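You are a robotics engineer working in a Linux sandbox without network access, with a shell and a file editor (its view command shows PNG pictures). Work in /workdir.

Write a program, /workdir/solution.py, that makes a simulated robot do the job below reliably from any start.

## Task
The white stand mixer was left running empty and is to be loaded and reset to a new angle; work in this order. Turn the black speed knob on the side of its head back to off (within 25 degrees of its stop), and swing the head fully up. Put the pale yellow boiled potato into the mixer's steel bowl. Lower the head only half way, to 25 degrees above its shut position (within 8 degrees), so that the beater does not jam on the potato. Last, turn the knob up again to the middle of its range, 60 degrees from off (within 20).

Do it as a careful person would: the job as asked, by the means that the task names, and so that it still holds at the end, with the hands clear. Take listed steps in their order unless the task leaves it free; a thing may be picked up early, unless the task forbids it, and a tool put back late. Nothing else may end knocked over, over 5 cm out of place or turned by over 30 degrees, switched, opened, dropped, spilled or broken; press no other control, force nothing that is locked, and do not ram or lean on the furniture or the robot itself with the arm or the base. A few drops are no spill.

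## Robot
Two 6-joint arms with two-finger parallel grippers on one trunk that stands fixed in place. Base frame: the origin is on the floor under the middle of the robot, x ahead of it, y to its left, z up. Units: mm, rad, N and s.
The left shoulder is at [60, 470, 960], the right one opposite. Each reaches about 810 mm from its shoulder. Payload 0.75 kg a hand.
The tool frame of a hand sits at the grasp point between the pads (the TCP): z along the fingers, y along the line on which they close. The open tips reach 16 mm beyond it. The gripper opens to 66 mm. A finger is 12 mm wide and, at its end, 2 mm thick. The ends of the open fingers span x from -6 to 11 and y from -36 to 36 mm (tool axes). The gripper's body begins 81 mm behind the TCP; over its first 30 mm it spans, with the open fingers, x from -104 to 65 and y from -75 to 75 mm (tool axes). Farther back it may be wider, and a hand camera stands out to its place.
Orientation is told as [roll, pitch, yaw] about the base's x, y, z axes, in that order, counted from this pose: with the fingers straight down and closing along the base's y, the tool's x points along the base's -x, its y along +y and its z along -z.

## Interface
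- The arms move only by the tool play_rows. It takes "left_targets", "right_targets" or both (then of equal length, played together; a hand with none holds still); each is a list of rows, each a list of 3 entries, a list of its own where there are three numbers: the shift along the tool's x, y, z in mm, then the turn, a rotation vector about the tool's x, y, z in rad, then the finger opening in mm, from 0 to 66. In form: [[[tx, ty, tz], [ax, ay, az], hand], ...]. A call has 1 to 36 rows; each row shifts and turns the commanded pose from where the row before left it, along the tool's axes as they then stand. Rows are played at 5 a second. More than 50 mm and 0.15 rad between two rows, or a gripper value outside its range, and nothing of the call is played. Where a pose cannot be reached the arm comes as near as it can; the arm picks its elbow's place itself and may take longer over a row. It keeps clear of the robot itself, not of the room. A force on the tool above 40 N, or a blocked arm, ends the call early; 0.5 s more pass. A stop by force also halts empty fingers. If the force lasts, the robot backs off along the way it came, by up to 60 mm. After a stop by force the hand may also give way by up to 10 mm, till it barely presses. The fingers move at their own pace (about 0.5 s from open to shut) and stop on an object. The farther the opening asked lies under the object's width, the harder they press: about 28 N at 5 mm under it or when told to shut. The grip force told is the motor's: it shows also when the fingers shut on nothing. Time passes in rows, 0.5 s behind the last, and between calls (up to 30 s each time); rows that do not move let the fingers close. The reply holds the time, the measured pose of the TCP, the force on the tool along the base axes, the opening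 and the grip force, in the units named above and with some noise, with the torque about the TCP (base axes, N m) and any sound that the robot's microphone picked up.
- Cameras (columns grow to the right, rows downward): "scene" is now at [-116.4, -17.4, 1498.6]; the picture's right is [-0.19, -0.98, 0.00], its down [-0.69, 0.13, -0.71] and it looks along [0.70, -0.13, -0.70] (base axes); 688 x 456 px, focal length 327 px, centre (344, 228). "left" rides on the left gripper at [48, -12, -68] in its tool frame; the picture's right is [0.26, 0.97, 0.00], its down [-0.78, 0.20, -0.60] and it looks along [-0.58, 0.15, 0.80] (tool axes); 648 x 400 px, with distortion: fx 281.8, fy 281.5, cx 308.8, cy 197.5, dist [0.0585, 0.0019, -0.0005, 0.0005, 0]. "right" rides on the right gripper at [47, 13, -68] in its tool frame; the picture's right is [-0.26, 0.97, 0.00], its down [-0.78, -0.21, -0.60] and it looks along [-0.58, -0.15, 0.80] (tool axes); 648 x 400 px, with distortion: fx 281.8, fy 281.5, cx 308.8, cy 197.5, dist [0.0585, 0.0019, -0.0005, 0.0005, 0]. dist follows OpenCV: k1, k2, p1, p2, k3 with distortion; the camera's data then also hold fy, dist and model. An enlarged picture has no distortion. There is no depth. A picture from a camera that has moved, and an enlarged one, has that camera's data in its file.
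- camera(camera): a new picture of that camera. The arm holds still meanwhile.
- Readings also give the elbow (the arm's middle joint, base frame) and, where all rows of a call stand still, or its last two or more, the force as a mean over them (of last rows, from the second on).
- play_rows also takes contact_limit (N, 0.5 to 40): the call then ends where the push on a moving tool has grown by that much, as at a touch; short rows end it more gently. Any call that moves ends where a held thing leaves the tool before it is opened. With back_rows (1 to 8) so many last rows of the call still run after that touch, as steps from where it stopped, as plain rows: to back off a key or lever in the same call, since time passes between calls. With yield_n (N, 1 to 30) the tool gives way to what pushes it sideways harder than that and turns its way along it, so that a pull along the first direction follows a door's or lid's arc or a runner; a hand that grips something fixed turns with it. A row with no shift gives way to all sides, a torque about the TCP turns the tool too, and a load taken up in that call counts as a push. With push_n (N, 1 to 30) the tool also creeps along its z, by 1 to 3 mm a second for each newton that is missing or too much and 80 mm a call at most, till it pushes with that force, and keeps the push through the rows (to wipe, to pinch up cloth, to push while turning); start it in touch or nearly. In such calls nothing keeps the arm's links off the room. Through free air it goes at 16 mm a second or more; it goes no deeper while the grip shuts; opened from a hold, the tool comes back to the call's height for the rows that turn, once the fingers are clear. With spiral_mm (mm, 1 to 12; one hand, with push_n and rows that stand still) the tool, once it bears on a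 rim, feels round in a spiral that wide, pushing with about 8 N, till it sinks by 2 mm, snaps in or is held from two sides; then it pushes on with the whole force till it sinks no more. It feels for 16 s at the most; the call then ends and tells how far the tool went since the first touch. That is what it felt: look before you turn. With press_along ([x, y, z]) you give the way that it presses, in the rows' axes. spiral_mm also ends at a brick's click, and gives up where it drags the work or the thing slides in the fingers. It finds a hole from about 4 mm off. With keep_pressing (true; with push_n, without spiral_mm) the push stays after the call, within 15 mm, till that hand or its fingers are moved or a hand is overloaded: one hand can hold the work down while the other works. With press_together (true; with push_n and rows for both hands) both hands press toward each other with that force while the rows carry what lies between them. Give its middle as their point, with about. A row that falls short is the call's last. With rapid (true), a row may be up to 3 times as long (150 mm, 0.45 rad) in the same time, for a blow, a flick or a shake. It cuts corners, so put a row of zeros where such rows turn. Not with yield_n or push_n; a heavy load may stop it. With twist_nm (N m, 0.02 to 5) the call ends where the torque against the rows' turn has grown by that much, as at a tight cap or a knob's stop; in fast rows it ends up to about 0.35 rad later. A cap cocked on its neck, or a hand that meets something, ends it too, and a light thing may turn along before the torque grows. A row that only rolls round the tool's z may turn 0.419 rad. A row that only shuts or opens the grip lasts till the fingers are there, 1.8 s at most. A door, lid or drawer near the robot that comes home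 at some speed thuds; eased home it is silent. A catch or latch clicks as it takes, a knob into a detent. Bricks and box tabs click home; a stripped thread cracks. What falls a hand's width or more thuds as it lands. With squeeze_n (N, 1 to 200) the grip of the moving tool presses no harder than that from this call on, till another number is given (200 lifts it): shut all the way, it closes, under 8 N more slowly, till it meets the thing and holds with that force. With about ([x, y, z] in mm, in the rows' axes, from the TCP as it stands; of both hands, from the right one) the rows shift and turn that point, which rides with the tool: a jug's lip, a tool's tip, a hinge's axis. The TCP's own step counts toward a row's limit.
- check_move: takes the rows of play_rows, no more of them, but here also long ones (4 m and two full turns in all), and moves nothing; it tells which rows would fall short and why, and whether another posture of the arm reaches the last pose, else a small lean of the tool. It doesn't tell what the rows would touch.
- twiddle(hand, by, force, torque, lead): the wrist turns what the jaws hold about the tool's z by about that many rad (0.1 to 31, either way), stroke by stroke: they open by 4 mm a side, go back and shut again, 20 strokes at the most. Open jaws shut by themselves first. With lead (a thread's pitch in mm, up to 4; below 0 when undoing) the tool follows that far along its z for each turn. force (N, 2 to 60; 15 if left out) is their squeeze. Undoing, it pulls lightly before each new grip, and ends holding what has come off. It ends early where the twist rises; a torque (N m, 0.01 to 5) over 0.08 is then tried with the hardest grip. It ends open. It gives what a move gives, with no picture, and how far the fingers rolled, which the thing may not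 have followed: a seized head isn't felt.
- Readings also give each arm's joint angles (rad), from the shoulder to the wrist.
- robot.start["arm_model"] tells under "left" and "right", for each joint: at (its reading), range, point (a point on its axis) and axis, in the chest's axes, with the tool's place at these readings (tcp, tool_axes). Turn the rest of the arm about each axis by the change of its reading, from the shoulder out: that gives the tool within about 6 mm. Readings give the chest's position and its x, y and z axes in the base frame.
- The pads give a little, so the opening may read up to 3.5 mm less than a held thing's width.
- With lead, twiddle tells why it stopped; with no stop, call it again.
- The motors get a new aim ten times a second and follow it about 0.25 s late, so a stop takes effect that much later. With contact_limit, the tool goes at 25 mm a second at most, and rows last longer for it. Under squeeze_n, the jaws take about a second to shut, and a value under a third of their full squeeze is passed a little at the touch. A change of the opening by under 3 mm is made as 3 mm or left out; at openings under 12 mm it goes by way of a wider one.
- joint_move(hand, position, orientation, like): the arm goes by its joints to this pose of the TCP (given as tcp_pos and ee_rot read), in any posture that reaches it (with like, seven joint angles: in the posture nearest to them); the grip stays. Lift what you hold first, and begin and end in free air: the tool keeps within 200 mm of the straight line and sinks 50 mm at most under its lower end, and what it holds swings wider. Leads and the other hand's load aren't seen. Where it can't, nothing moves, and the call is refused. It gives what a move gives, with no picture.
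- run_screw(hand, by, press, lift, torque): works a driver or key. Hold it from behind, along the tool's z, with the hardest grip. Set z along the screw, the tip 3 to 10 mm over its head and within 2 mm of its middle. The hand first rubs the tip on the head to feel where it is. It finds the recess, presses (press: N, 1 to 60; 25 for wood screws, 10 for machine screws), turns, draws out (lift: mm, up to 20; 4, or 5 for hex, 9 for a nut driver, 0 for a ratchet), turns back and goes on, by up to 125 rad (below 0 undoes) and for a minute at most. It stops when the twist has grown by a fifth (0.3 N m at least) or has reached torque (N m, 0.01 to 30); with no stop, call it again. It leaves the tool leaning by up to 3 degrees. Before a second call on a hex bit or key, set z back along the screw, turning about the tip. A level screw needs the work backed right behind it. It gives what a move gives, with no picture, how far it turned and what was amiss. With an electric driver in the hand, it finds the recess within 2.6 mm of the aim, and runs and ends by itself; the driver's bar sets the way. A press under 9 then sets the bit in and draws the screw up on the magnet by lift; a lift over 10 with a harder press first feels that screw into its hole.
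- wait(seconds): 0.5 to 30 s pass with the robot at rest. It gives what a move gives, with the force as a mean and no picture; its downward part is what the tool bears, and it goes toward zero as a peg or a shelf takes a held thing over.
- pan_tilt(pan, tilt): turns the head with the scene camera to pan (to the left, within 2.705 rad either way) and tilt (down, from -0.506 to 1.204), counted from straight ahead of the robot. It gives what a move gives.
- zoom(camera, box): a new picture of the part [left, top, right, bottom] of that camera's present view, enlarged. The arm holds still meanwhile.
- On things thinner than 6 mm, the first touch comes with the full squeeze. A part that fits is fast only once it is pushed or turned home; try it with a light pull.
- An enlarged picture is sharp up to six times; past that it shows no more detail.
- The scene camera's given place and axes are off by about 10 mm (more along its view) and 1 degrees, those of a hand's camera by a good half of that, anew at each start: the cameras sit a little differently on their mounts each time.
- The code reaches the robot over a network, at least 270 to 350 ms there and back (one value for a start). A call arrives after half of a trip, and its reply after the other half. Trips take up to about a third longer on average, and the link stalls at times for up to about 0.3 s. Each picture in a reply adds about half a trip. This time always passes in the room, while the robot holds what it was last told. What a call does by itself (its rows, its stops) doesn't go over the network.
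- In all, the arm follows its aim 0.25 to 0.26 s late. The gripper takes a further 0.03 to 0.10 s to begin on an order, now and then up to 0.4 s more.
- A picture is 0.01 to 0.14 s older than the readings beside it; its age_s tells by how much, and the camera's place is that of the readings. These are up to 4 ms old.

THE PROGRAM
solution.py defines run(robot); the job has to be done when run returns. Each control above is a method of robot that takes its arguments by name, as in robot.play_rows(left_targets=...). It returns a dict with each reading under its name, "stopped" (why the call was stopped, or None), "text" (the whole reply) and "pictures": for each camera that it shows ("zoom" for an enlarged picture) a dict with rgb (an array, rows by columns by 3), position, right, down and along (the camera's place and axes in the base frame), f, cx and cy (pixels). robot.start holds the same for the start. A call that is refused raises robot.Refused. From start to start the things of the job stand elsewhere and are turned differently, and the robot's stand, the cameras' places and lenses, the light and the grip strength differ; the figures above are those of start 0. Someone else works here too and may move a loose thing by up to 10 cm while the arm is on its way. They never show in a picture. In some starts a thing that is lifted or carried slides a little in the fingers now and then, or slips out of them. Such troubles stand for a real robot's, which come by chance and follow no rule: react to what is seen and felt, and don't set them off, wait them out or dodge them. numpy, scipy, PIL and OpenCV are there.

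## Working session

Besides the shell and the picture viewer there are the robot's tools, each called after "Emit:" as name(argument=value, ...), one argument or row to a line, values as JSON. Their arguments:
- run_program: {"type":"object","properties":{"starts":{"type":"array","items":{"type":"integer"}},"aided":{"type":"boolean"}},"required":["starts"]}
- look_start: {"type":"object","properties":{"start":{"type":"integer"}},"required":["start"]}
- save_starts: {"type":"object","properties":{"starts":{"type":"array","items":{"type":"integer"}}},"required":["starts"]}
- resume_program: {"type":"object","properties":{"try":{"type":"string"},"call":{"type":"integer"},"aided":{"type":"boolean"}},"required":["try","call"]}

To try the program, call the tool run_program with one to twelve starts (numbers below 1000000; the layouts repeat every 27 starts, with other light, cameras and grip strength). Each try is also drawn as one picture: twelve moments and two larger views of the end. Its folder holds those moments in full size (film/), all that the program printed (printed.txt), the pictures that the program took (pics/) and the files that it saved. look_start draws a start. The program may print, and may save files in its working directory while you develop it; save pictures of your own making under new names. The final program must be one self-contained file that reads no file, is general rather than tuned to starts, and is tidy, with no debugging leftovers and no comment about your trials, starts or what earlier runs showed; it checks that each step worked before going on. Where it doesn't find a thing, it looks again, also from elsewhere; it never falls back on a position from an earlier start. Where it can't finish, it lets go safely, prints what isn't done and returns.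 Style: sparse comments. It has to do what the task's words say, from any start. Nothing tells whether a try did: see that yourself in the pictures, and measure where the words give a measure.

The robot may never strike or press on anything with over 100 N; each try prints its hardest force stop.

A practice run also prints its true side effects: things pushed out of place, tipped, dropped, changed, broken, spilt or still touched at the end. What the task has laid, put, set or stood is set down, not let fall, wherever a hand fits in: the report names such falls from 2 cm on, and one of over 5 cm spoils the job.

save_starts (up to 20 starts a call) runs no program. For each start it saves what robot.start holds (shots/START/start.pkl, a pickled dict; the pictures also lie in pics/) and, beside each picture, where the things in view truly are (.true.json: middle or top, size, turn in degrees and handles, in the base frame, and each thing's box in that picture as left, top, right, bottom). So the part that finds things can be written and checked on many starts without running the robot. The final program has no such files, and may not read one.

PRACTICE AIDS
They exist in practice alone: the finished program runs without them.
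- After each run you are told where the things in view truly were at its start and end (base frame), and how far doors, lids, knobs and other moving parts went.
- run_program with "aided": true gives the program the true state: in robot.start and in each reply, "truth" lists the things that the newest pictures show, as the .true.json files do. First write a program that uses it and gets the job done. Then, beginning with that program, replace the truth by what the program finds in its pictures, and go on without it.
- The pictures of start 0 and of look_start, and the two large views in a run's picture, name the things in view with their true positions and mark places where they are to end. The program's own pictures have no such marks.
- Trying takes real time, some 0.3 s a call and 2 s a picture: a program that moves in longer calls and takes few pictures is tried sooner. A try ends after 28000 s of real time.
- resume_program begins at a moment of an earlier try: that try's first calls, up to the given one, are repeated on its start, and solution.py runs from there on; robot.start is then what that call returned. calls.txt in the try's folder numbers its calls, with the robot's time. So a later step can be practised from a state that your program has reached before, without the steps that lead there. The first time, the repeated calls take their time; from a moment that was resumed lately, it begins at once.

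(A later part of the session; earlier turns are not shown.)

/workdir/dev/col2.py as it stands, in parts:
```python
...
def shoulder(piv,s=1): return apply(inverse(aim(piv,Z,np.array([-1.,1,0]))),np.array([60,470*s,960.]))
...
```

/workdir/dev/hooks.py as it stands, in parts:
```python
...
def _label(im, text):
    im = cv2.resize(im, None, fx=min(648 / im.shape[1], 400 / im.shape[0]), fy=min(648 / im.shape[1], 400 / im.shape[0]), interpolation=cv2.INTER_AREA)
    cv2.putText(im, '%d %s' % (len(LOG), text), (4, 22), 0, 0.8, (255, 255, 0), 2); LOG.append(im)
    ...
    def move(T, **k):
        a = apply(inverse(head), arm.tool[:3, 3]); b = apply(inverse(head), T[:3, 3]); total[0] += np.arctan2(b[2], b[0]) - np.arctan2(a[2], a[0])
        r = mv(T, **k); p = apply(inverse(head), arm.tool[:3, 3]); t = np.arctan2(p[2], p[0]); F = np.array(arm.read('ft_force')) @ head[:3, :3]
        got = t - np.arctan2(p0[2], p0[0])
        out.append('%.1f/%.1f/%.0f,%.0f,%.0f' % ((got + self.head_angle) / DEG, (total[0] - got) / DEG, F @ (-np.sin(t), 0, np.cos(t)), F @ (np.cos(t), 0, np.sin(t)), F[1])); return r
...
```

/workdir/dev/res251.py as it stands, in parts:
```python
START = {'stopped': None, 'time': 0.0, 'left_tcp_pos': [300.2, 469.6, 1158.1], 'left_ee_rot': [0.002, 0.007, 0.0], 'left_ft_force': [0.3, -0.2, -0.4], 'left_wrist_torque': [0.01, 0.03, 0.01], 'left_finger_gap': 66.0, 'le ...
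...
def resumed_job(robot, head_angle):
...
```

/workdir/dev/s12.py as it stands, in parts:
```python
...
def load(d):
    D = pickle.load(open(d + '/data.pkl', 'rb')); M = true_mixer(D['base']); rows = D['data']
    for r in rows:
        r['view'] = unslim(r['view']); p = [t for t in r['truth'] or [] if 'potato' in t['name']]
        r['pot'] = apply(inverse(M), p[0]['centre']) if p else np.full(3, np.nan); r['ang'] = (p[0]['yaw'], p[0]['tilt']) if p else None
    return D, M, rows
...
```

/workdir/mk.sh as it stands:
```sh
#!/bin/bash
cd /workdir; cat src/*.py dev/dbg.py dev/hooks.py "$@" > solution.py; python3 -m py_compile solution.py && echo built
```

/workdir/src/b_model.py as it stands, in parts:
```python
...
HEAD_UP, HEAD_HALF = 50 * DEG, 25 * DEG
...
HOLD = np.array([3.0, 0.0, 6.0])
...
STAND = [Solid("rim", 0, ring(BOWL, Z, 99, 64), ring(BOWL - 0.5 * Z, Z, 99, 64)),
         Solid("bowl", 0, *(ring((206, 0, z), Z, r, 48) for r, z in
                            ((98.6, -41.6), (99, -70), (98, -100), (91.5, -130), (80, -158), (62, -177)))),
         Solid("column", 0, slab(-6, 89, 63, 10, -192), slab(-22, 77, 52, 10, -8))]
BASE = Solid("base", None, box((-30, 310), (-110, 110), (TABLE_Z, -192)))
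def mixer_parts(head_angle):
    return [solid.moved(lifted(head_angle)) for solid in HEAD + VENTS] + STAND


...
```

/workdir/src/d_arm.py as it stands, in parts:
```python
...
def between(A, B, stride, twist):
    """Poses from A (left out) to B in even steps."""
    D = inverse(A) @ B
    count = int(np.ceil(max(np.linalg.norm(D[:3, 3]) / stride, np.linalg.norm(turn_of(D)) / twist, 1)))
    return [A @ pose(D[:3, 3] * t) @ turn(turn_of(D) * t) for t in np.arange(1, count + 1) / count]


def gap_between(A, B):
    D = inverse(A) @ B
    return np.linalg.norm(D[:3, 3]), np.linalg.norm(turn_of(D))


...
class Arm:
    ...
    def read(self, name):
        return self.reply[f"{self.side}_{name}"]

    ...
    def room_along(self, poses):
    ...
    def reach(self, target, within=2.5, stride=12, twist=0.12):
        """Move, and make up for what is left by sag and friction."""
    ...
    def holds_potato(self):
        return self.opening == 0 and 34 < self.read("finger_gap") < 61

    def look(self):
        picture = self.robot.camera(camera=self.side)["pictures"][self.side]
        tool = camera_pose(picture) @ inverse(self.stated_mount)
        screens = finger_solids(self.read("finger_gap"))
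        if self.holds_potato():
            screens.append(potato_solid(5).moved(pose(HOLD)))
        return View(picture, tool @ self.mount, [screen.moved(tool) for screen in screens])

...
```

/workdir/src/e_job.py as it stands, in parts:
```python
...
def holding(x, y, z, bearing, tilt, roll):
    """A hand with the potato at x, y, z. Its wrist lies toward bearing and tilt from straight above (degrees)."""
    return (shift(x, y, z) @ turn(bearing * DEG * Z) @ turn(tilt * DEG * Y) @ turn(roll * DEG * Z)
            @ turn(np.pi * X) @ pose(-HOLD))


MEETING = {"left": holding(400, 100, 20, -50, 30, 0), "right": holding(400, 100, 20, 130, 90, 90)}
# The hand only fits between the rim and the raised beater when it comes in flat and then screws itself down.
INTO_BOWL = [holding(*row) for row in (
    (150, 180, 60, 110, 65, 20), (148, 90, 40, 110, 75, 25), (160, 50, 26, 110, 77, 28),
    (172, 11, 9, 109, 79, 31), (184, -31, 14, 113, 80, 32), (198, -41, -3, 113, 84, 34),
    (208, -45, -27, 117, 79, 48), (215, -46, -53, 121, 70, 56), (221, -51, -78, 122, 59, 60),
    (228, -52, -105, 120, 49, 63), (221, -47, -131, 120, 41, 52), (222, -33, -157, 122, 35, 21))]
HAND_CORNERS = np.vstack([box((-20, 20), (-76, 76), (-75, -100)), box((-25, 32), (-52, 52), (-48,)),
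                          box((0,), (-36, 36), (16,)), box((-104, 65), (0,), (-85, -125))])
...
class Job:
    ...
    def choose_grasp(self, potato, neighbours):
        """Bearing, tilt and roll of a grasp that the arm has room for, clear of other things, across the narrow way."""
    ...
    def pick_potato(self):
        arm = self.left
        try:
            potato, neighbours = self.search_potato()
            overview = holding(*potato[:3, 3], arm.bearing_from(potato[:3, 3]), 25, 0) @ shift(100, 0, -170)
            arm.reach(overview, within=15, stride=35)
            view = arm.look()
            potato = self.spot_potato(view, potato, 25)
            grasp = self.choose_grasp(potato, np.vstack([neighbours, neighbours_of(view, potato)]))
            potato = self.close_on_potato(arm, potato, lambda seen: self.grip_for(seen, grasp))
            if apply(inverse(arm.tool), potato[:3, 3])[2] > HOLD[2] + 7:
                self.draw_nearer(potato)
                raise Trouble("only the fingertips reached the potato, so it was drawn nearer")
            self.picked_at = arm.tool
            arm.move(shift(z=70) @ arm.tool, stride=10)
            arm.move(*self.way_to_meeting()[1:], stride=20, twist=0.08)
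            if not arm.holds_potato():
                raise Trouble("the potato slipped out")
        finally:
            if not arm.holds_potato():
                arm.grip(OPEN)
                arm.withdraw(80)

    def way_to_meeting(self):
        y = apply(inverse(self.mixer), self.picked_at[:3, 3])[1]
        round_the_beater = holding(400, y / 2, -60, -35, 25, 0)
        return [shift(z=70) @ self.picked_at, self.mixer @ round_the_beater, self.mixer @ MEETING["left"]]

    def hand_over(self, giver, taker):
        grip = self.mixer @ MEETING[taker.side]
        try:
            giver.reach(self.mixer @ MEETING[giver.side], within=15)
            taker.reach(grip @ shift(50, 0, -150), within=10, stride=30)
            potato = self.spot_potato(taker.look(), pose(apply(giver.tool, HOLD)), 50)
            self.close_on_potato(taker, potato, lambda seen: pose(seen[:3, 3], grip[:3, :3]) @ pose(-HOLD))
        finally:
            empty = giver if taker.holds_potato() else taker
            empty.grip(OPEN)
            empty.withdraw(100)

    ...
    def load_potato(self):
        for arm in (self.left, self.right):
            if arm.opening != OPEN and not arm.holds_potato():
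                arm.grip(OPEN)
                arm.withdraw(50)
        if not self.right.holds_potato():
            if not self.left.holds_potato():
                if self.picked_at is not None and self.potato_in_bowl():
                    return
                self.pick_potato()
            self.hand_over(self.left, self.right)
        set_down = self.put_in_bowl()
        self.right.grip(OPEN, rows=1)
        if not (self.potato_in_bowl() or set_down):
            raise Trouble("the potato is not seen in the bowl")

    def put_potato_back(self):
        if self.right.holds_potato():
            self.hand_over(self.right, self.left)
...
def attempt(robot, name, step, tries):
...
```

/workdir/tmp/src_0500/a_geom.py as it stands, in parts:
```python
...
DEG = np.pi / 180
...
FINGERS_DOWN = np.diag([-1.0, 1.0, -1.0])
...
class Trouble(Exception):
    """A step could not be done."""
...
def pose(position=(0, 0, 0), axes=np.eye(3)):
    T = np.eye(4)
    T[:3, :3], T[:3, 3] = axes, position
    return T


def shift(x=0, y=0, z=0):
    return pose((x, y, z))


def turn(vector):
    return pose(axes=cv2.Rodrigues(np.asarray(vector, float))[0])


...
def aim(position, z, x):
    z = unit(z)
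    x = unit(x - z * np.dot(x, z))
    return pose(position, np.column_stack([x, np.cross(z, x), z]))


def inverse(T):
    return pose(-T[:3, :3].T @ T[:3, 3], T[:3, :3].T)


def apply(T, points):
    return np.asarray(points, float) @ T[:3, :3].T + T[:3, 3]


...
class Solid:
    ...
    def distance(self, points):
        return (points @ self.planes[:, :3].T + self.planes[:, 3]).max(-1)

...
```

View /workdir/tmp/v.png

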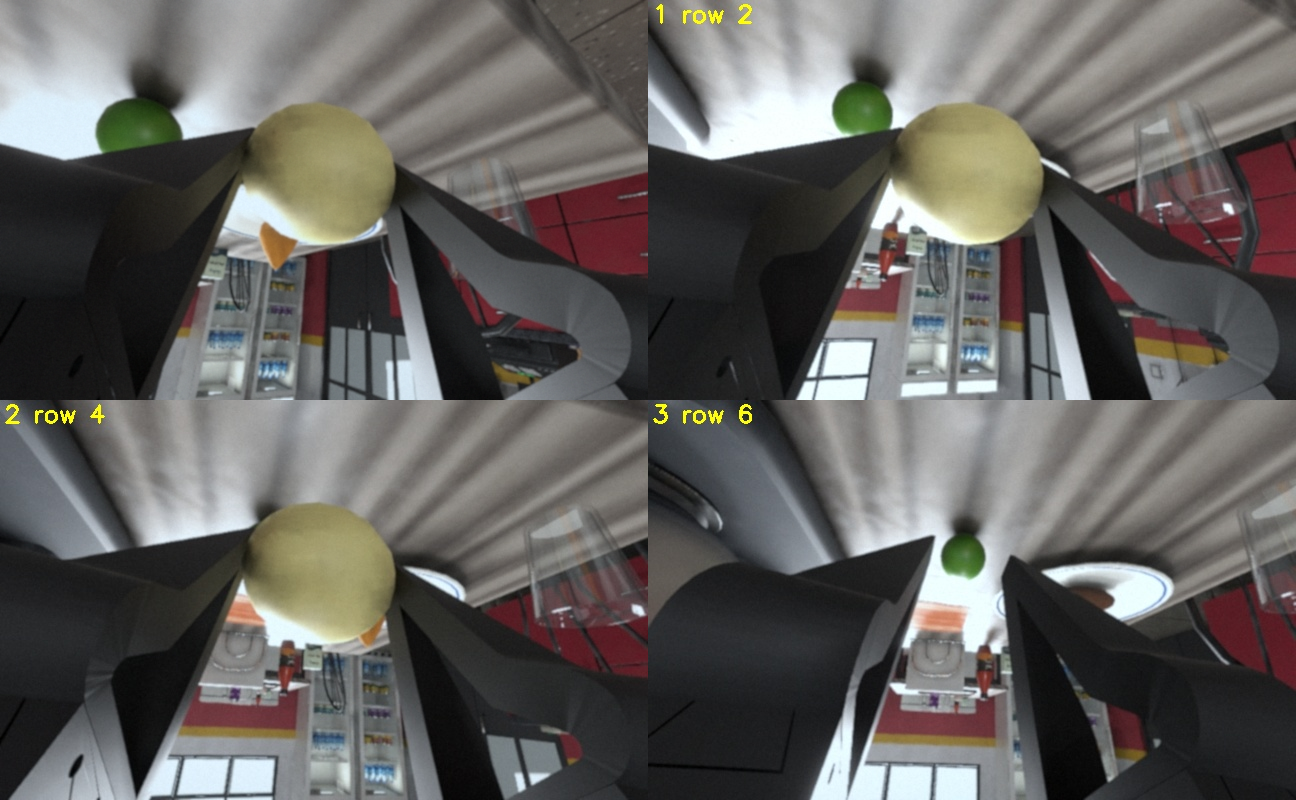

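```bash
cd /workdir; python3 - <<'EOF'
import json,glob,numpy as np,collections
exec(''.join(open(f).read() for f in sorted(glob.glob('/workdir/src/*.py'))))
np.set_printoptions(precision=0,suppress=True,linewidth=200)
rows=[];others=collections.defaultdict(list)
for d in sorted(glob.glob('shots/*'),key=lambda s:int(s.split('/')[1])):
    try: t=json.load(open(d+'/pics/000_scene.true.json'))
    except Exception as e: continue
    things=t if isinstance(t,list) else t.get('things',t)
    h=[x for x in things if x['name']=='stand mixer head']
    p=[x for x in things if 'boiled' in x['name']]
    if not h or not p: continue
    M=aim(h[0]['pivot'],Z,np.cross(Z,h[0]['axis']))
    q=apply(inverse(M),np.array(p[0]['middle'])); rows.append(q)
    for x in things:
        if 'mixer' in x['name'] or 'boiled' in x['name']: continue
        c=apply(inverse(M),np.array(x.get('middle',x.get('top'))))
        if -480<c[1]<-100 and -50<c[0]<400: others[x['name']].append(np.r_[c,x.get('size',[0,0,0])[:3]])
rows=np.array(rows);print(len(rows),rows.min(0),rows.max(0)); print(rows[:,:2].T)
for k,v in others.items():
    v=np.array(v);print(k,len(v),v.min(0),v.max(0))
print([x for x in things if 'table' in x['name']][:2])
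EOF
```

```text
Traceback (most recent call last):
  File "<stdin>", line 13, in <module>
KeyError: 'middle'
```

```bash
cd /workdir; python3 - <<'EOF'
import json,glob,numpy as np,collections
exec(''.join(open(f).read() for f in sorted(glob.glob('/workdir/src/*.py'))))
np.set_printoptions(precision=0,suppress=True,linewidth=200)
rows=[];others=collections.defaultdict(list)
def mid(x):
    for k in ('middle','top','center','centre','pos','position'):
        if k in x: return np.array(x[k])
for d in sorted(glob.glob('shots/*'),key=lambda s:int(s.split('/')[1])):
    try: t=json.load(open(d+'/pics/000_scene.true.json'))
    except Exception as e: continue
    things=t if isinstance(t,list) else t.get('things',t)
    h=[x for x in things if x['name']=='stand mixer head']
    p=[x for x in things if 'boiled' in x['name']]
    if not h or not p: continue
    M=aim(h[0]['pivot'],Z,np.cross(Z,h[0]['axis']))
    q=apply(inverse(M),mid(p[0])); rows.append(q)
    for x in things:
        if 'mixer' in x['name'] or 'boiled' in x['name'] or mid(x) is None: continue
        c=apply(inverse(M),mid(x))
        if -520<c[1]<-100 and -50<c[0]<400: others[x['name']].append(np.r_[c,x.get('size',[0,0,0])[:3]])
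print(p[0])
rows=np.array(rows);print(len(rows),rows.min(0),rows.max(0)); print(rows[:,:2].T)
for k,v in others.items():
    v=np.array(v);print(k,len(v),v.min(0),v.max(0))
EOF
```

```text
{'name': 'boiled potato', 'centre': [713.0, 185.0, 781.0], 'size': [50.0, 57.0, 43.0], 'yaw': -102.0, 'tilt': 0, 'foot_top_z': [760.0, 803.0], 'box': [315, 205, 329, 218]}
108 [ 216. -350. -211.] [ 297. -194. -211.]
[[ 271.  255.  285.  276.  236.  222.  216.  265.  286.  260.  285.  281.  260.  295.  255.  295.  274.  296.  231.  268.  278.  297.  252.  269.  219.  286.  255.  271.  255.  285.  276.  236.
   222.  216.  265.  286.  260.  285.  281.  260.  255.  231.  268.  255.  285.  222.  231.  295.  286.  255.  285.  276.  236.  222.  216.  265.  286.  260.  285.  281.  260.  295.  255.  295.
   274.  296.  231.  268.  278.  297.  252.  269.  219.  286.  255.  271.  255.  285.  276.  236.  222.  216.  265.  286.  260.  285.  281.  260.  295.  255.  295.  274.  296.  231.  268.  278.
   297.  252.  269.  219.  286.  255.  271.  255.  285.  276.  236.  222.]
 [-308. -285. -220. -305. -327. -345. -295. -350. -326. -342. -248. -281. -304. -323. -344. -305. -315. -194. -333. -284. -333. -301. -278. -301. -267. -346. -264. -308. -285. -220. -305. -327.
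  -345. -295. -350. -326. -342. -248. -281. -304. -344. -333. -284. -285. -220. -345. -333. -305. -326. -285. -220. -305. -327. -345. -295. -350. -326. -342. -248. -281. -304. -323. -344. -305.
  -315. -194. -333. -284. -333. -301. -278. -301. -267. -346. -264. -308. -285. -220. -305. -327. -345. -295. -350. -326. -342. -248. -281. -304. -323. -344. -305. -315. -194. -333. -284. -333.
  -301. -278. -301. -267. -346. -264. -308. -285. -220. -305. -327. -345.]]
```

```bash
cd /workdir; python3 - <<'EOF'
s=open('src/e_job.py').read()
s=s.replace('''MEETING = {"left": holding(400, 100, 20, -50, 30, 0), "right": holding(400, 100, 20, 130, 90, 90)}
''','''MEETING = {"left": holding(400, 100, 20, -50, 30, 0), "right": holding(400, 100, 20, 130, 90, 90)}
# Along the table as far as the mixer, then out and round the raised beater.
TO_MEETING = [holding(255, -200, -115, -25, 25, 0), holding(400, -165, -70, -35, 25, 0), MEETING["left"]]
''')
old=s[s.index('    def way_to_meeting(self):'):s.index('    def hand_over')]
s=s.replace(old,'')
s=s.replace('''            arm.move(shift(z=70) @ arm.tool, stride=10)
            arm.move(*self.way_to_meeting()[1:], stride=20, twist=0.08)
            if not arm.holds_potato():
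                raise Trouble("the potato slipped out")
''','''            for target in self.way_to_meeting():
                arm.move(target, stride=10 if gap_between(arm.tool, target)[0] < 150 else 20, twist=0.08)
                if not arm.holds_potato():
                    raise Trouble("the potato slipped out")
''')
s=s.replace('''    def hand_over''','''    def way_to_meeting(self):
        return [shift(z=70) @ self.picked_at] + [self.mixer @ station for station in TO_MEETING]

    def hand_over''')
open('src/e_job.py','w').write(s)
EOF
python3 - <<'EOF'
import json,glob,numpy as np,pickle
exec(''.join(open(f).read() for f in sorted(glob.glob('/workdir/src/*.py'))))
np.set_printoptions(precision=2,suppress=True,linewidth=200)
S=pickle.load(open('/workdir/shots/251/start.pkl','rb'))
class R: start=S
job=Job(R); arm=job.left
rng=np.random.default_rng(0)
for piv in ((626,-216),(626,-145),(661,-180),(590,-180),(590,-110)):
    job.mixer=pose((*piv,992))@turn(135*DEG*Z)
    res=[]
    for k in range(14):
        x,y=rng.uniform(150,320),rng.uniform(-400,-150)
        pot=job.mixer@shift(x,y,-211)@turn(rng.uniform(0,3)*Z)
        if np.hypot(*(pot[:2,3]-arm.shoulder[:2]))>740: continue
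        g=job.choose_grasp(pot,np.zeros((0,3)))
        job.picked_at=holding(*pot[:3,3],*g)
        new=[job.picked_at]+job.way_to_meeting()
        old=new[:2]+[job.mixer@holding(400,y/2,-60,-35,25,0),new[-1]]
        def clear(w):
            ps=[T for A,B in zip(w[1:],w[2:]) for T in between(A,B,15,0.1)]
            return min(s.distance(apply(inverse(job.mixer)@T,HAND_CORNERS)).min() for T in ps for s in mixer_parts(HEAD_UP)[:4]+STAND+[BASE])
        res.append((x,y,arm.room_along(old),arm.room_along(new),clear(old),clear(new)))
    res=np.array(res); print(piv,len(res),'room old/new',res[:,2].min().round(2),res[:,3].min().round(2),'worse',(res[:,3]<res[:,2]-0.03).sum(),'clear old/new',res[:,4].min().round(),res[:,5].min().round())
EOF
```

```text
(626, -216) 13 room old/new 0.05 0.05 worse 3 clear old/new 19.0 27.0
(626, -145) 14 room old/new 0.15 0.15 worse 0 clear old/new 11.0 19.0
(661, -180) 12 room old/new 0.03 0.03 worse 6 clear old/new -9.0 0.0
(590, -180) 14 room old/new 0.11 0.11 worse 0 clear old/new 8.0 19.0
(590, -110) 14 room old/new 0.27 0.27 worse 0 clear old/new 21.0 30.0
```

```bash
cd /workdir; python3 - <<'EOF'
s=open('src/e_job.py').read()
s=s.replace("arm.move(target, stride=10 if gap_between(arm.tool, target)[0] < 150 else 20, twist=0.08)","arm.move(target, stride=12, twist=0.08)")
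open('src/e_job.py','w').write(s)
EOF
cat > dev/x13.py <<'EOF'
def MAIN(robot):
    job = resumed_job(robot, 0); job.camera_lean = 0; job.head_angle = HEAD_UP
    job.left.rest = pose((300.3, 469.8, 1158.2), FINGERS_DOWN); job.left.rest_joints = np.array(START['left_joint angles'])
    print('Result', attempt(robot, 'load', job.load_potato, 8))
EOF
./mk.sh dev/res251.py dev/x13.py; sed -n 44,50p runs/056_start251/calls.txt
```

```text
built
44 89.9 s play_rows
45 93.5 s play_rows
46 94.0 s camera
47 94.5 s zoom
48 95.5 s camera
49 99.9 s play_rows
50 100.2 s camera
```

Emit:
run_program(
  starts=[251],
)

```text
start 251: the program ran to its end; ended at 194 s after 93 calls; force stops 0; side effects: boiled1 is still touched; picture: runs/061_start251/film.png
truly, at the start (base frame, mm): stand mixer speed dial middle [539.0, -232.0, 1048.0], turned to 60.0 degrees (shut 0.0, open 120.0); stand mixer head middle [538.0, -128.0, 1046.0], turned to -0.0 degrees (shut 0.0, open 50.0); boiled potato middle [654.0, 217.0, 781.0], turned -76.0 degrees; mixer bowl middle [468.0, -84.0, 876.0], turned -135.0 degrees
truly, at the end (base frame, mm): stand mixer speed dial middle [539.0, -232.0, 1048.0], turned to 60.0 degrees (shut 0.0, open 120.0); stand mixer head middle [538.0, -128.0, 1046.0], turned to -0.0 degrees (shut 0.0, open 50.0); boiled potato middle [446.0, -341.0, 1036.0], turned -109.0 degrees; mixer bowl middle [468.0, -84.0, 876.0], turned -135.0 degrees; stand mixer middle [530.0, -120.0, 872.0], turned -135.0 degrees; stand mixer beater middle [481.0, -71.0, 891.0], turned to 72223.8 degrees (shut 0.0, open 180.0)
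truly, parts that move: stand mixer speed dial turns from 0 (shut) to 120 (open) degrees: 60 at the start, 60 to 60 on the way, 60 at the end; stand mixer head turns from 0 (shut) to 50 (open) degrees: -0 at the start, -0 to -0 on the way, -0 at the end; stand mixer beater turns from 0 (shut) to 180 (open) degrees: 5235 at the start, 5235 to 72223.8 on the way, 72223.8 at the end
  !! right t 48.4 None [] F [-2.9  3.   7.3] q [0.48, -0.66, 0.0, 2.65, 2.0, 0.38, -3.06] time: 48.4|left_tcp_pos: [279.9, -4.6, 1
Trying to load: the right hand stopped 118 mm short
Trying to load: the hand's camera does not find the mixer
Trying to load: the hand's camera does not find the mixer
Trying to load: the hand's camera does not find the mixer
Trying to load: the hand's camera does not find the mixer
Trying to load: the hand's camera does not find the mixer
Trying to load: the hand's camera does not find the mixer
Trying to load: the hand's camera does not find the mixer
Result False
```

Emit:
resume_program(
  try="056_start251",
  call=47,
)

```text
start 251: the program ran to its end; ended at 260 s after 78 calls; force stops 0; side effects: boiled1 was dropped, not set down; boiled potato was let fall 9 cm into its place; picture: runs/062_start251/film.png
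truly, at the start (base frame, mm): stand mixer speed dial middle [539.0, -232.0, 1048.0], turned to 60.0 degrees (shut 0.0, open 120.0); stand mixer head middle [538.0, -128.0, 1046.0], turned to -0.0 degrees (shut 0.0, open 50.0); boiled potato middle [654.0, 217.0, 781.0], turned -76.0 degrees; mixer bowl middle [468.0, -84.0, 876.0], turned -135.0 degrees
truly, at the end (base frame, mm): stand mixer speed dial middle [582.0, -275.0, 1066.0], turned to 0.0 degrees (shut 0.0, open 120.0); stand mixer head middle [599.0, -188.0, 1122.0], turned to 50.0 degrees (shut 0.0, open 50.0); boiled potato middle [466.0, -49.0, 830.0], turned 27.0 degrees; mixer bowl middle [468.0, -83.0, 876.0], turned -135.0 degrees; stand mixer beater middle [478.0, -68.0, 1084.0], turned to 12125.9 degrees (shut 0.0, open 180.0); stand mixer middle [530.0, -120.0, 872.0], turned -135.0 degrees
truly, parts that move: stand mixer speed dial turns from 0 (shut) to 120 (open) degrees: 60 at the start, -0 to 60 on the way, 0 at the end; stand mixer head turns from 0 (shut) to 50 (open) degrees: -0 at the start, -0 to 50 on the way, 50 at the end; stand mixer beater turns from 0 (shut) to 180 (open) degrees: 7420.2 at the start, 7420.2 to 12125.9 on the way, 12125.9 at the end
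  !! left t 126.2 stopped in row 14 (left hand): the held thing left the tool; the commanded pose is now the measured one ['heard:
Trying to load: the potato slipped out
  !! right t 230.4 stopped in row 6 (right hand): the held thing left the tool; the commanded pose is now the measured one [] F [-
Result True
```

```bash
cd /workdir; cat runs/062_start251/full.txt | cut -c1-330
```

```text
 #0 head sup 0.81 angle 49.5 [-0.4 -0.1 -0.3  0.   0.  -0.3]
 #1 potato (array([657.3, 225.1, 765.4]), array([ 597.2, -244.8,   -7.8]), -68)
 #2 potato (array([654.1, 227.4, 774.7]), array([-3.3,  2.3,  9.3]), 80)
== choose_grasp t 102.7 peak F 15 (np.float64(157.78953970751047), 30, 0) gaps 66.0 65.8
 #3 potato (array([656.6, 225.5, 775.3]), array([ 2.5, -1.8,  0.6]), 100)
 #4 potato (array([656.1, 225.7, 777.6]), array([-0.5,  0.2,  2.3]), 98)
 grip left 50.2 7.1 t 118.8
  !! left t 126.2 stopped in row 14 (left hand): the held thing left the tool; the commanded pose is now the measured one ['heard: thud'] F [ 1.9  0.5 -0.2] q [0.51, 0.94, 0.0, 0.73, 0.3, 1.14, -0.79] time: 126.2|left_tcp_pos: [593.0, 108.4, 878.4]|left_ee_rot: [0.007, -0.441, -1.222]|left_ft_force: [1.9, 0.5, -0.2]|left_wrist_t
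Trying to load: the potato slipped out
 yellow in bowl 0.000
== potato_in_bowl t 134.8 peak F 26 False gaps 66.0 65.8
 #6 potato (array([612.8, 117.6, 767.6]), array([ 552.7, -352.3,   -5.6]), 100)
 #7 potato (array([616.9, 116.6, 767.8]), array([ 4.2, -1.1,  0.1]), 56)
== choose_grasp t 141.0 peak F 14 (np.float64(132.60391750289082), 40, 0) gaps 66.0 65.8
 #8 potato (array([618.3, 112.4, 777.8]), array([ 1.3, -4.2, 10.1]), 29)
 #9 potato (array([613. , 115.9, 780.2]), array([-5.3,  3.5,  2.4]), 29)
 grip left 43.2 3.6 t 156.4
== pick_potato t 171.7 peak F 31  gaps 43.2 65.8
 #10 potato (array([271.3, -19.1, 999.2]), array([ -8.5, -15.2,  -7.3]), -159)
 #11 potato (array([ 266.8,  -10.5, 1001.6]), array([-4.5,  8.6,  2.5]), 15)
 #12 potato (array([ 268.2,   -6. , 1003.3]), array([1.4, 4.5, 1.6]), 14)
 grip right 46.8 4.7 t 195.0
== hand_over t 204.2 peak F 19  gaps 66.0 46.8
 #13 locate sup 0.80 [11.1 12.  -5.1] [1.6 2.5 2.5]
 #14 track 0.80 [-0.  -0.3  1.5] [0.  0.1 0. ]
 #15 track 0.82 [-0.  -0.3 -1. ] [ 0.5  0.2 -0.3]
 #16 track 0.62 [ 0.9 -1.6  0.3] [ 0.2 -0.1 -0.1]
 #17 track 0.00 [0. 0. 0.] [0. 0. 0.]
  !! right t 230.4 stopped in row 6 (right hand): the held thing left the tool; the commanded pose is now the measured one [] F [-6.1 -2.6 -0.6] q [0.58, 0.61, 0.0, 1.51, -1.54, -0.71, 0.14] time: 230.4|left_tcp_pos: [299.6, 469.1, 1160.1]|left_ee_rot: [-0.002, -0.012, -0.002]|left_ft_force: [0.3, 0.5, -0.9]|left_wrist_torque: [
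== put_in_bowl t 257.4 peak F 19 False gaps 66.0 53.8
 yellow in bowl 0.087
== potato_in_bowl t 258.7 peak F 4 True gaps 66.0 65.8
Result True
```

View /workdir/runs/062_start251/log.jpg

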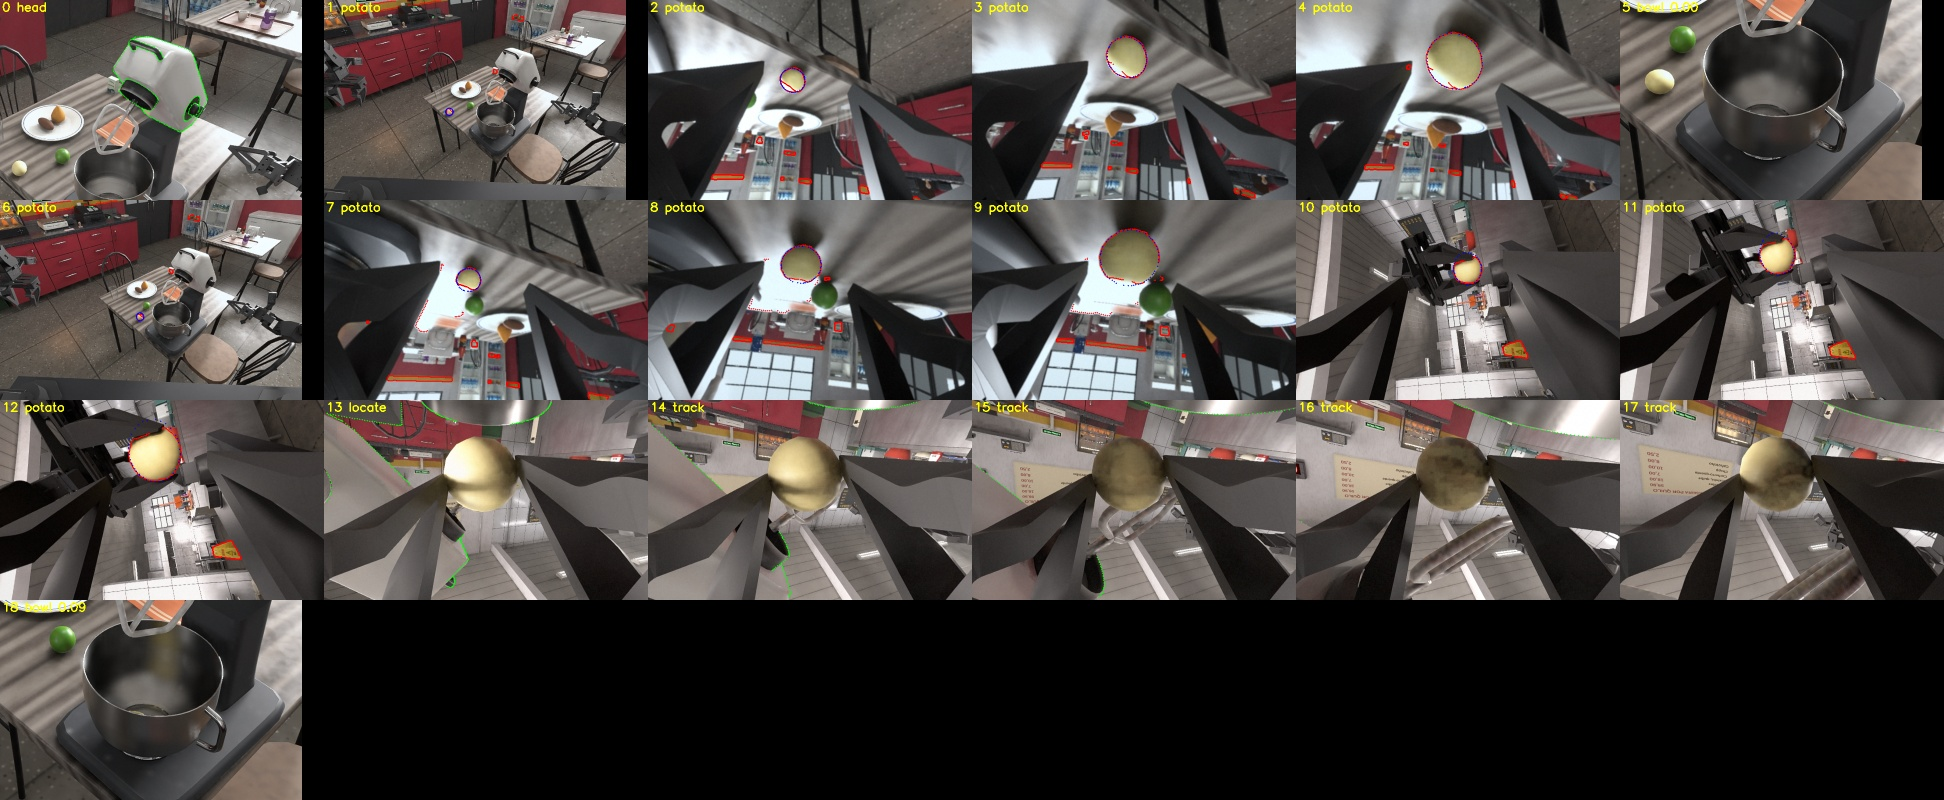

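```bash
cd /workdir; grep -n "" runs/062_start251/calls.txt | sed -n '88,116p'; python3 - <<'EOF'
import cv2,glob,numpy as np
fs=[f'runs/062_start251/l{i}.jpg' for i in (12,13,15,17)]
ims=[cv2.resize(cv2.imread(x),(648,400)) for x in fs]
cv2.imwrite('tmp/v.png',np.vstack([np.hstack(ims[:2]),np.hstack(ims[2:4])]))
EOF
```

```text
88:88 182.8 s camera
89:89 185.5 s play_rows
90:90 185.8 s camera
91:91 188.4 s play_rows
92:92 189.9 s play_rows
93:93 191.2 s play_rows
94:94 195.0 s play_rows
95:95 196.9 s play_rows
96:96 199.5 s play_rows
97:97 204.2 s play_rows
98:98 207.8 s play_rows
99:99 208.2 s camera
100:100 212.6 s play_rows
101:101 213.0 s camera
102:102 215.7 s play_rows
103:103 216.1 s camera
104:104 218.7 s play_rows
105:105 219.0 s camera
106:106 221.7 s play_rows
107:107 222.0 s camera
108:108 224.4 s play_rows
109:109 226.8 s play_rows
110:110 230.4 s play_rows
111:111 231.9 s play_rows
112:112 233.5 s play_rows
113:113 235.8 s play_rows
114:114 238.1 s play_rows
115:115 240.4 s play_rows
116:116 242.0 s play_rows
```

View /workdir/tmp/v.png

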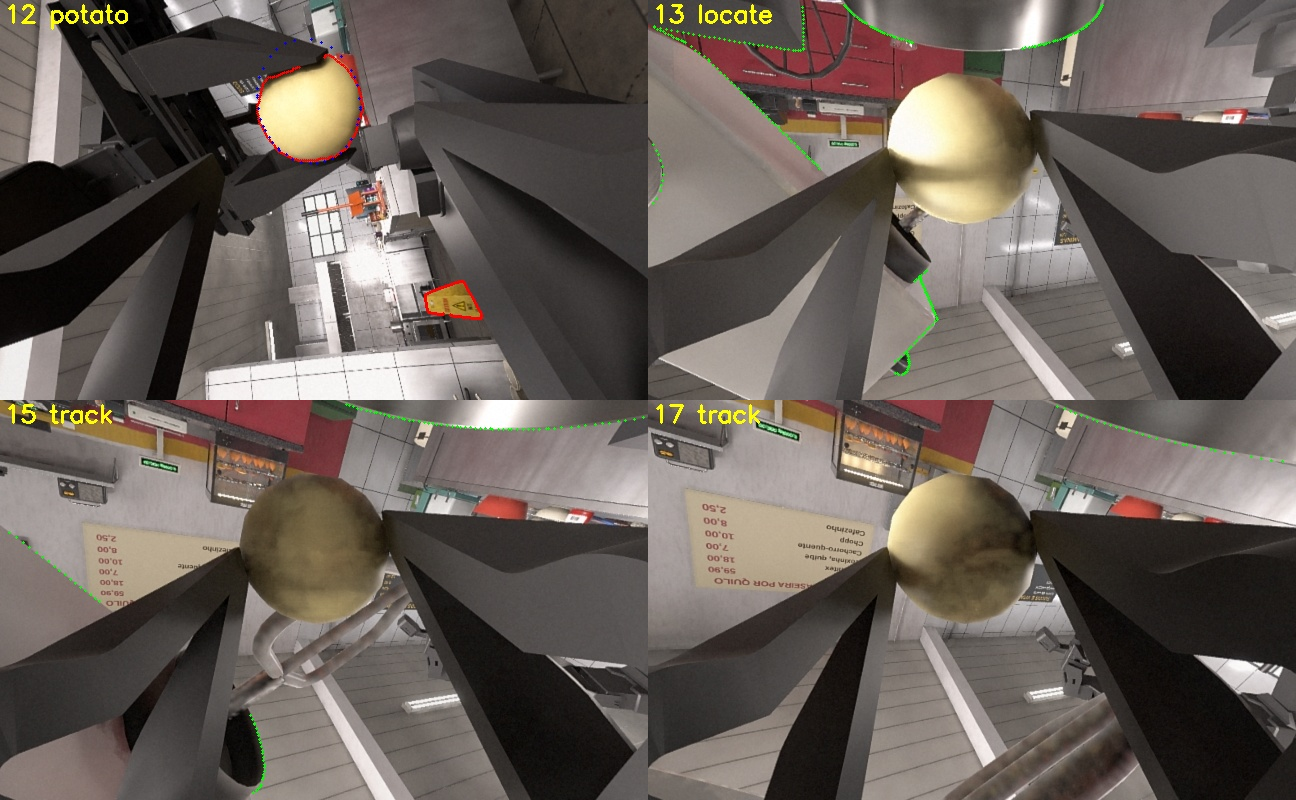

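```bash
cd /workdir; cat > dev/x14.py <<'EOF'
def MAIN(robot):
    job = resumed_job(robot, 0); arm = job.right; arm.opening = 0.0
    mixer = arm.tool @ inverse(INTO_BOWL[6])
    print('Gap', arm.read('finger_gap'), arm.read('finger_force'), arm.read('ft_force'))
    path = between(INTO_BOWL[6], INTO_BOWL[7], 7, 0.05) + between(INTO_BOWL[7], INTO_BOWL[8], 7, 0.05)
    for i, T in enumerate(path):
        ok = arm.move(mixer @ T, stride=8, twist=0.05)
        if i % 2 == 0 or not ok:
            v = arm.look(); _label(v.rgb.copy(), 'step %d' % i)
        print('Row', i, ok, apply(inverse(mixer) @ arm.tool, HOLD), arm.read('finger_gap'), arm.read('finger_force'), arm.read('ft_force'))
        if not arm.holds_potato(): break
EOF
./mk.sh dev/res251.py dev/x14.py
```

```text
built
```

Emit:
resume_program(
  try="062_start251",
  call=109,
)

```text
start 251: the program ran to its end; ended at 237 s after 5 calls; force stops 0; side effects: boiled1 on the floor; picture: runs/063_start251/film.png
truly, at the start (base frame, mm): stand mixer speed dial middle [539.0, -232.0, 1048.0], turned to 60.0 degrees (shut 0.0, open 120.0); stand mixer head middle [538.0, -128.0, 1046.0], turned to -0.0 degrees (shut 0.0, open 50.0); boiled potato middle [654.0, 217.0, 781.0], turned -76.0 degrees; mixer bowl middle [468.0, -84.0, 876.0], turned -135.0 degrees
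truly, at the end (base frame, mm): stand mixer speed dial middle [582.0, -275.0, 1066.0], turned to 0.0 degrees (shut 0.0, open 120.0); stand mixer head middle [599.0, -188.0, 1122.0], turned to 50.0 degrees (shut 0.0, open 50.0); mixer bowl middle [468.0, -84.0, 876.0], turned -135.0 degrees; stand mixer beater middle [478.0, -68.0, 1084.0], turned to 12125.9 degrees (shut 0.0, open 180.0); stand mixer middle [530.0, -120.0, 872.0], turned -135.0 degrees; green lime middle [714.0, 78.0, 786.0], turned 135.0 degrees; orange wiping cloth middle [890.0, -155.0, 761.0], its own corners [[1012.0, -154.0, 761.0], [893.0, -36.0, 764.0], [774.0, -154.0, 761.0], [892.0, -271.0, 761.0]], 100% lying open
truly, parts that move: stand mixer speed dial turns from 0 (shut) to 120 (open) degrees: 60 at the start, 0 to 60 on the way, 0 at the end; stand mixer head turns from 0 (shut) to 50 (open) degrees: -0 at the start, -0 to 50 on the way, 50 at the end; stand mixer beater turns from 0 (shut) to 180 (open) degrees: 12125.9 at the start, 12125.9 to 12125.9 on the way, 12125.9 at the end
Gap 0.0 5.3 [-12.1, -6.8, 2.8]
Row 0 True [208.7 -47.8 -24.5] 0.0 5.7 [-12.8, -8.4, 3.6]
```

```bash
cd /workdir; cat > dev/x15.py <<'EOF'
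def MAIN(robot):
    job = resumed_job(robot, 0); job.camera_lean = 0; job.head_angle = HEAD_UP
    job.left.rest = pose((300.3, 469.8, 1158.2), FINGERS_DOWN); job.left.rest_joints = np.array(START['left_joint angles'])
    arm = job.right; reach = arm.reach
    def spy(target, **k):
        try: reach(target, **k)
        finally:
            if arm.opening == 0:
                print('At', apply(inverse(arm.offset @ job.mixer) @ arm.tool, HOLD), arm.read('finger_gap'), arm.read('finger_force'), arm.read('ft_force'), arm.reply['time'])
                z = apply(inverse(arm.offset @ job.mixer) @ arm.tool, HOLD)[2]
                if z < -10: _label(arm.look().rgb.copy(), 'z %d' % z)
    arm.reach = spy
    print('Result', attempt(robot, 'load', job.load_potato, 8))
EOF
./mk.sh dev/res251.py dev/x15.py
```

```text
built
```

Emit:
resume_program(
  try="056_start251",
  call=47,
)

```text
start 251: the program ran to its end; ended at 237 s after 70 calls; force stops 0; side effects: none; picture: runs/064_start251/film.png
truly, at the start (base frame, mm): stand mixer speed dial middle [539.0, -232.0, 1048.0], turned to 60.0 degrees (shut 0.0, open 120.0); stand mixer head middle [538.0, -128.0, 1046.0], turned to -0.0 degrees (shut 0.0, open 50.0); boiled potato middle [654.0, 217.0, 781.0], turned -76.0 degrees; mixer bowl middle [468.0, -84.0, 876.0], turned -135.0 degrees
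truly, at the end (base frame, mm): stand mixer speed dial middle [582.0, -275.0, 1066.0], turned to 0.0 degrees (shut 0.0, open 120.0); stand mixer head middle [598.0, -188.0, 1122.0], turned to 49.9 degrees (shut 0.0, open 50.0); boiled potato middle [499.0, -59.0, 829.0], turned -130.0 degrees; mixer bowl middle [468.0, -84.0, 876.0], turned -135.0 degrees; stand mixer beater middle [478.0, -68.0, 1084.0], turned to 12125.9 degrees (shut 0.0, open 180.0); stand mixer middle [530.0, -120.0, 872.0], turned -135.0 degrees
truly, parts that move: stand mixer speed dial turns from 0 (shut) to 120 (open) degrees: 60 at the start, 0 to 60 on the way, 0 at the end; stand mixer head turns from 0 (shut) to 50 (open) degrees: -0 at the start, -0 to 50 on the way, 49.9 at the end; stand mixer beater turns from 0 (shut) to 180 (open) degrees: 12125.9 at the start, 12125.9 to 12125.9 on the way, 12125.9 at the end
At [148.9 177.6  58.8] 42.4 5.8 [0.9, 1.7, -9.3] 167.0
At [158.   99.   42.4] 42.4 5.9 [-11.5, -3.5, 0.6] 171.8
At [171.3  54.9  28.5] 42.4 5.4 [-10.6, -7.3, 0.7] 174.8
At [185.2  14.9  12.4] 42.4 4.8 [-11.0, -8.3, 1.5] 177.9
At [194.4 -24.3  17.9] 42.4 5.3 [-12.3, -8.9, 0.2] 180.8
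At [210.5 -32.   -3.5] 42.4 5.2 [2.6, 0.9, 5.2] 183.6
At [220.1 -36.9 -27.2] 42.4 5.0 [-10.7, -8.5, 1.1] 185.9
At [224.4 -38.3 -53. ] 42.4 5.3 [-12.7, -9.5, 2.4] 188.5
At [224.8 -44.  -77.1] 42.4 5.6 [-14.6, -9.3, 0.8] 191.1
At [ 231.9  -45.7 -103. ] 42.4 5.3 [-12.4, -9.2, 2.7] 193.7
At [ 221.3  -38.9 -129.4] 42.4 4.6 [-15.5, -12.1, 1.3] 196.3
At [ 221.3  -25.5 -149.5] 42.4 5.2 [2.5, 0.5, 7.6] 201.8
Result True
```

```bash
cd /workdir; cp tmp/final_v1.py solution.py; python3 - <<'EOF'
import glob,re,cv2,numpy as np,os
out=[]
for f in sorted(glob.glob('runs/*/full.txt')):
    t=open(f).read().split('\n'); last={}
    for l in t:
        m=re.match(r' grip (left|right) ([\d.]+)',l)
        if m: last[m[1]]=float(m[2])
        m=re.match(r'== (pick_potato|hand_over) .*gaps ([\d.]+) ([\d.]+)',l)
        if m:
            side='left' if m[1]=='pick_potato' else 'right'
            g=float(m[2] if side=='left' else m[3])
            if side in last and abs(g-last[side])>0.45: print(f.split('/')[1],side,last[side],g)
# image shift in right hand
def centre(fn):
    im=cv2.imread(fn)
    if im is None: return None
    r=im[40:260,200:430].astype(float)+4
    b,g,rr=[np.log(r[...,i]) for i in range(3)]
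    m=((g-b)>0.22)&(np.abs(rr-g)<0.25)
    m=cv2.morphologyEx(m.astype(np.uint8),cv2.MORPH_OPEN,np.ones((7,7),np.uint8))
    cs=cv2.findContours(m,cv2.RETR_EXTERNAL,cv2.CHAIN_APPROX_NONE)[0]
    if not cs: return None
    c=max(cs,key=cv2.contourArea)
    if cv2.contourArea(c)<6000: return None
    (x,y),rad=cv2.minEnclosingCircle(c); return x+200,y+40,rad
n=0
for f in sorted(glob.glob('runs/*/full.txt')):
    d=os.path.dirname(f)
    ids=[int(m) for m in re.findall(r' #(\d+) track',open(f).read())]
    if len(ids)<3: continue
    cs=[centre(f'{d}/l{i:02d}.jpg') for i in ids[:4]]
    cs=np.array([c for c in cs if c is not None])
    if len(cs)<2: continue
    n+=1
    if np.ptp(cs,axis=0)[:2].max()>6 and np.ptp(cs[:,2])<4: print(d,cs.round().tolist())
print(n)
EOF
```

```text
024_start123 left 47.4 46.2
024_start126 left 55.1 54.4
025_start124 left 55.5 54.6
025_start142 left 47.6 45.2
026_start0 right 43.0 66.0
026_start3 right 42.5 65.5
026_start5 right 43.2 66.0
029_start152 left 46.8 47.4
029_start155 left 47.2 44.4
029_start165 right 42.4 65.9
031_start150 left 47.8 46.7
031_start165 left 46.8 45.9
036_start178 left 49.6 48.5
036_start186 left 48.4 46.6
038_start189 left 52.6 51.6
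038_start198 left 53.2 51.7
044_start202 left 46.8 46.1
044_start204 left 48.0 46.8
044_start205 left 52.8 50.6
044_start206 left 47.3 46.1
044_start209 left 49.7 48.3
046_start219 left 47.2 46.4
047_start232 left 51.1 49.0
055_start248 left 47.7 48.6
runs/021_start109 [[296.0, 158.0, 103.0], [311.0, 154.0, 103.0], [294.0, 156.0, 103.0], [291.0, 158.0, 104.0]]
runs/029_start152 [[303.0, 192.0, 86.0], [303.0, 196.0, 85.0], [364.0, 168.0, 86.0], [302.0, 192.0, 84.0]]
runs/030_start152 [[303.0, 191.0, 83.0], [310.0, 196.0, 87.0], [306.0, 197.0, 83.0]]
runs/030_start156 [[313.0, 159.0, 111.0], [305.0, 171.0, 114.0], [306.0, 173.0, 115.0], [319.0, 161.0, 113.0]]
runs/032_start173 [[289.0, 171.0, 99.0], [299.0, 166.0, 97.0], [302.0, 164.0, 96.0], [303.0, 164.0, 96.0]]
runs/036_start185 [[314.0, 182.0, 91.0], [315.0, 182.0, 90.0], [313.0, 173.0, 90.0], [315.0, 177.0, 88.0]]
runs/038_start190 [[273.0, 161.0, 95.0], [280.0, 159.0, 95.0], [283.0, 160.0, 94.0], [287.0, 159.0, 97.0]]
runs/038_start200 [[310.0, 178.0, 90.0], [312.0, 181.0, 88.0], [311.0, 180.0, 89.0], [318.0, 181.0, 92.0]]
runs/044_start205 [[295.0, 174.0, 105.0], [299.0, 175.0, 103.0], [302.0, 175.0, 106.0], [293.0, 170.0, 103.0]]
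runs/044_start207 [[284.0, 170.0, 113.0], [289.0, 167.0, 112.0], [290.0, 170.0, 111.0], [288.0, 170.0, 111.0]]
runs/044_start208 [[283.0, 206.0, 91.0], [285.0, 209.0, 92.0], [288.0, 214.0, 92.0], [288.0, 210.0, 93.0]]
runs/047_start228 [[286.0, 168.0, 95.0], [284.0, 169.0, 95.0], [290.0, 170.0, 92.0], [291.0, 168.0, 93.0]]
141
```

```bash
cd /workdir; python3 - <<'EOF'
s=open('src/e_job.py').read()
s=s.replace('''            raise Trouble("the potato is not seen in the bowl")
''','''            raise Trouble("the potato is not seen in the bowl")
        if not set_down:
            print("The potato slipped out over the bowl and fell into it.")
''')
open('src/e_job.py','w').write(s)
EOF
./mk.sh
```

```text
built
```

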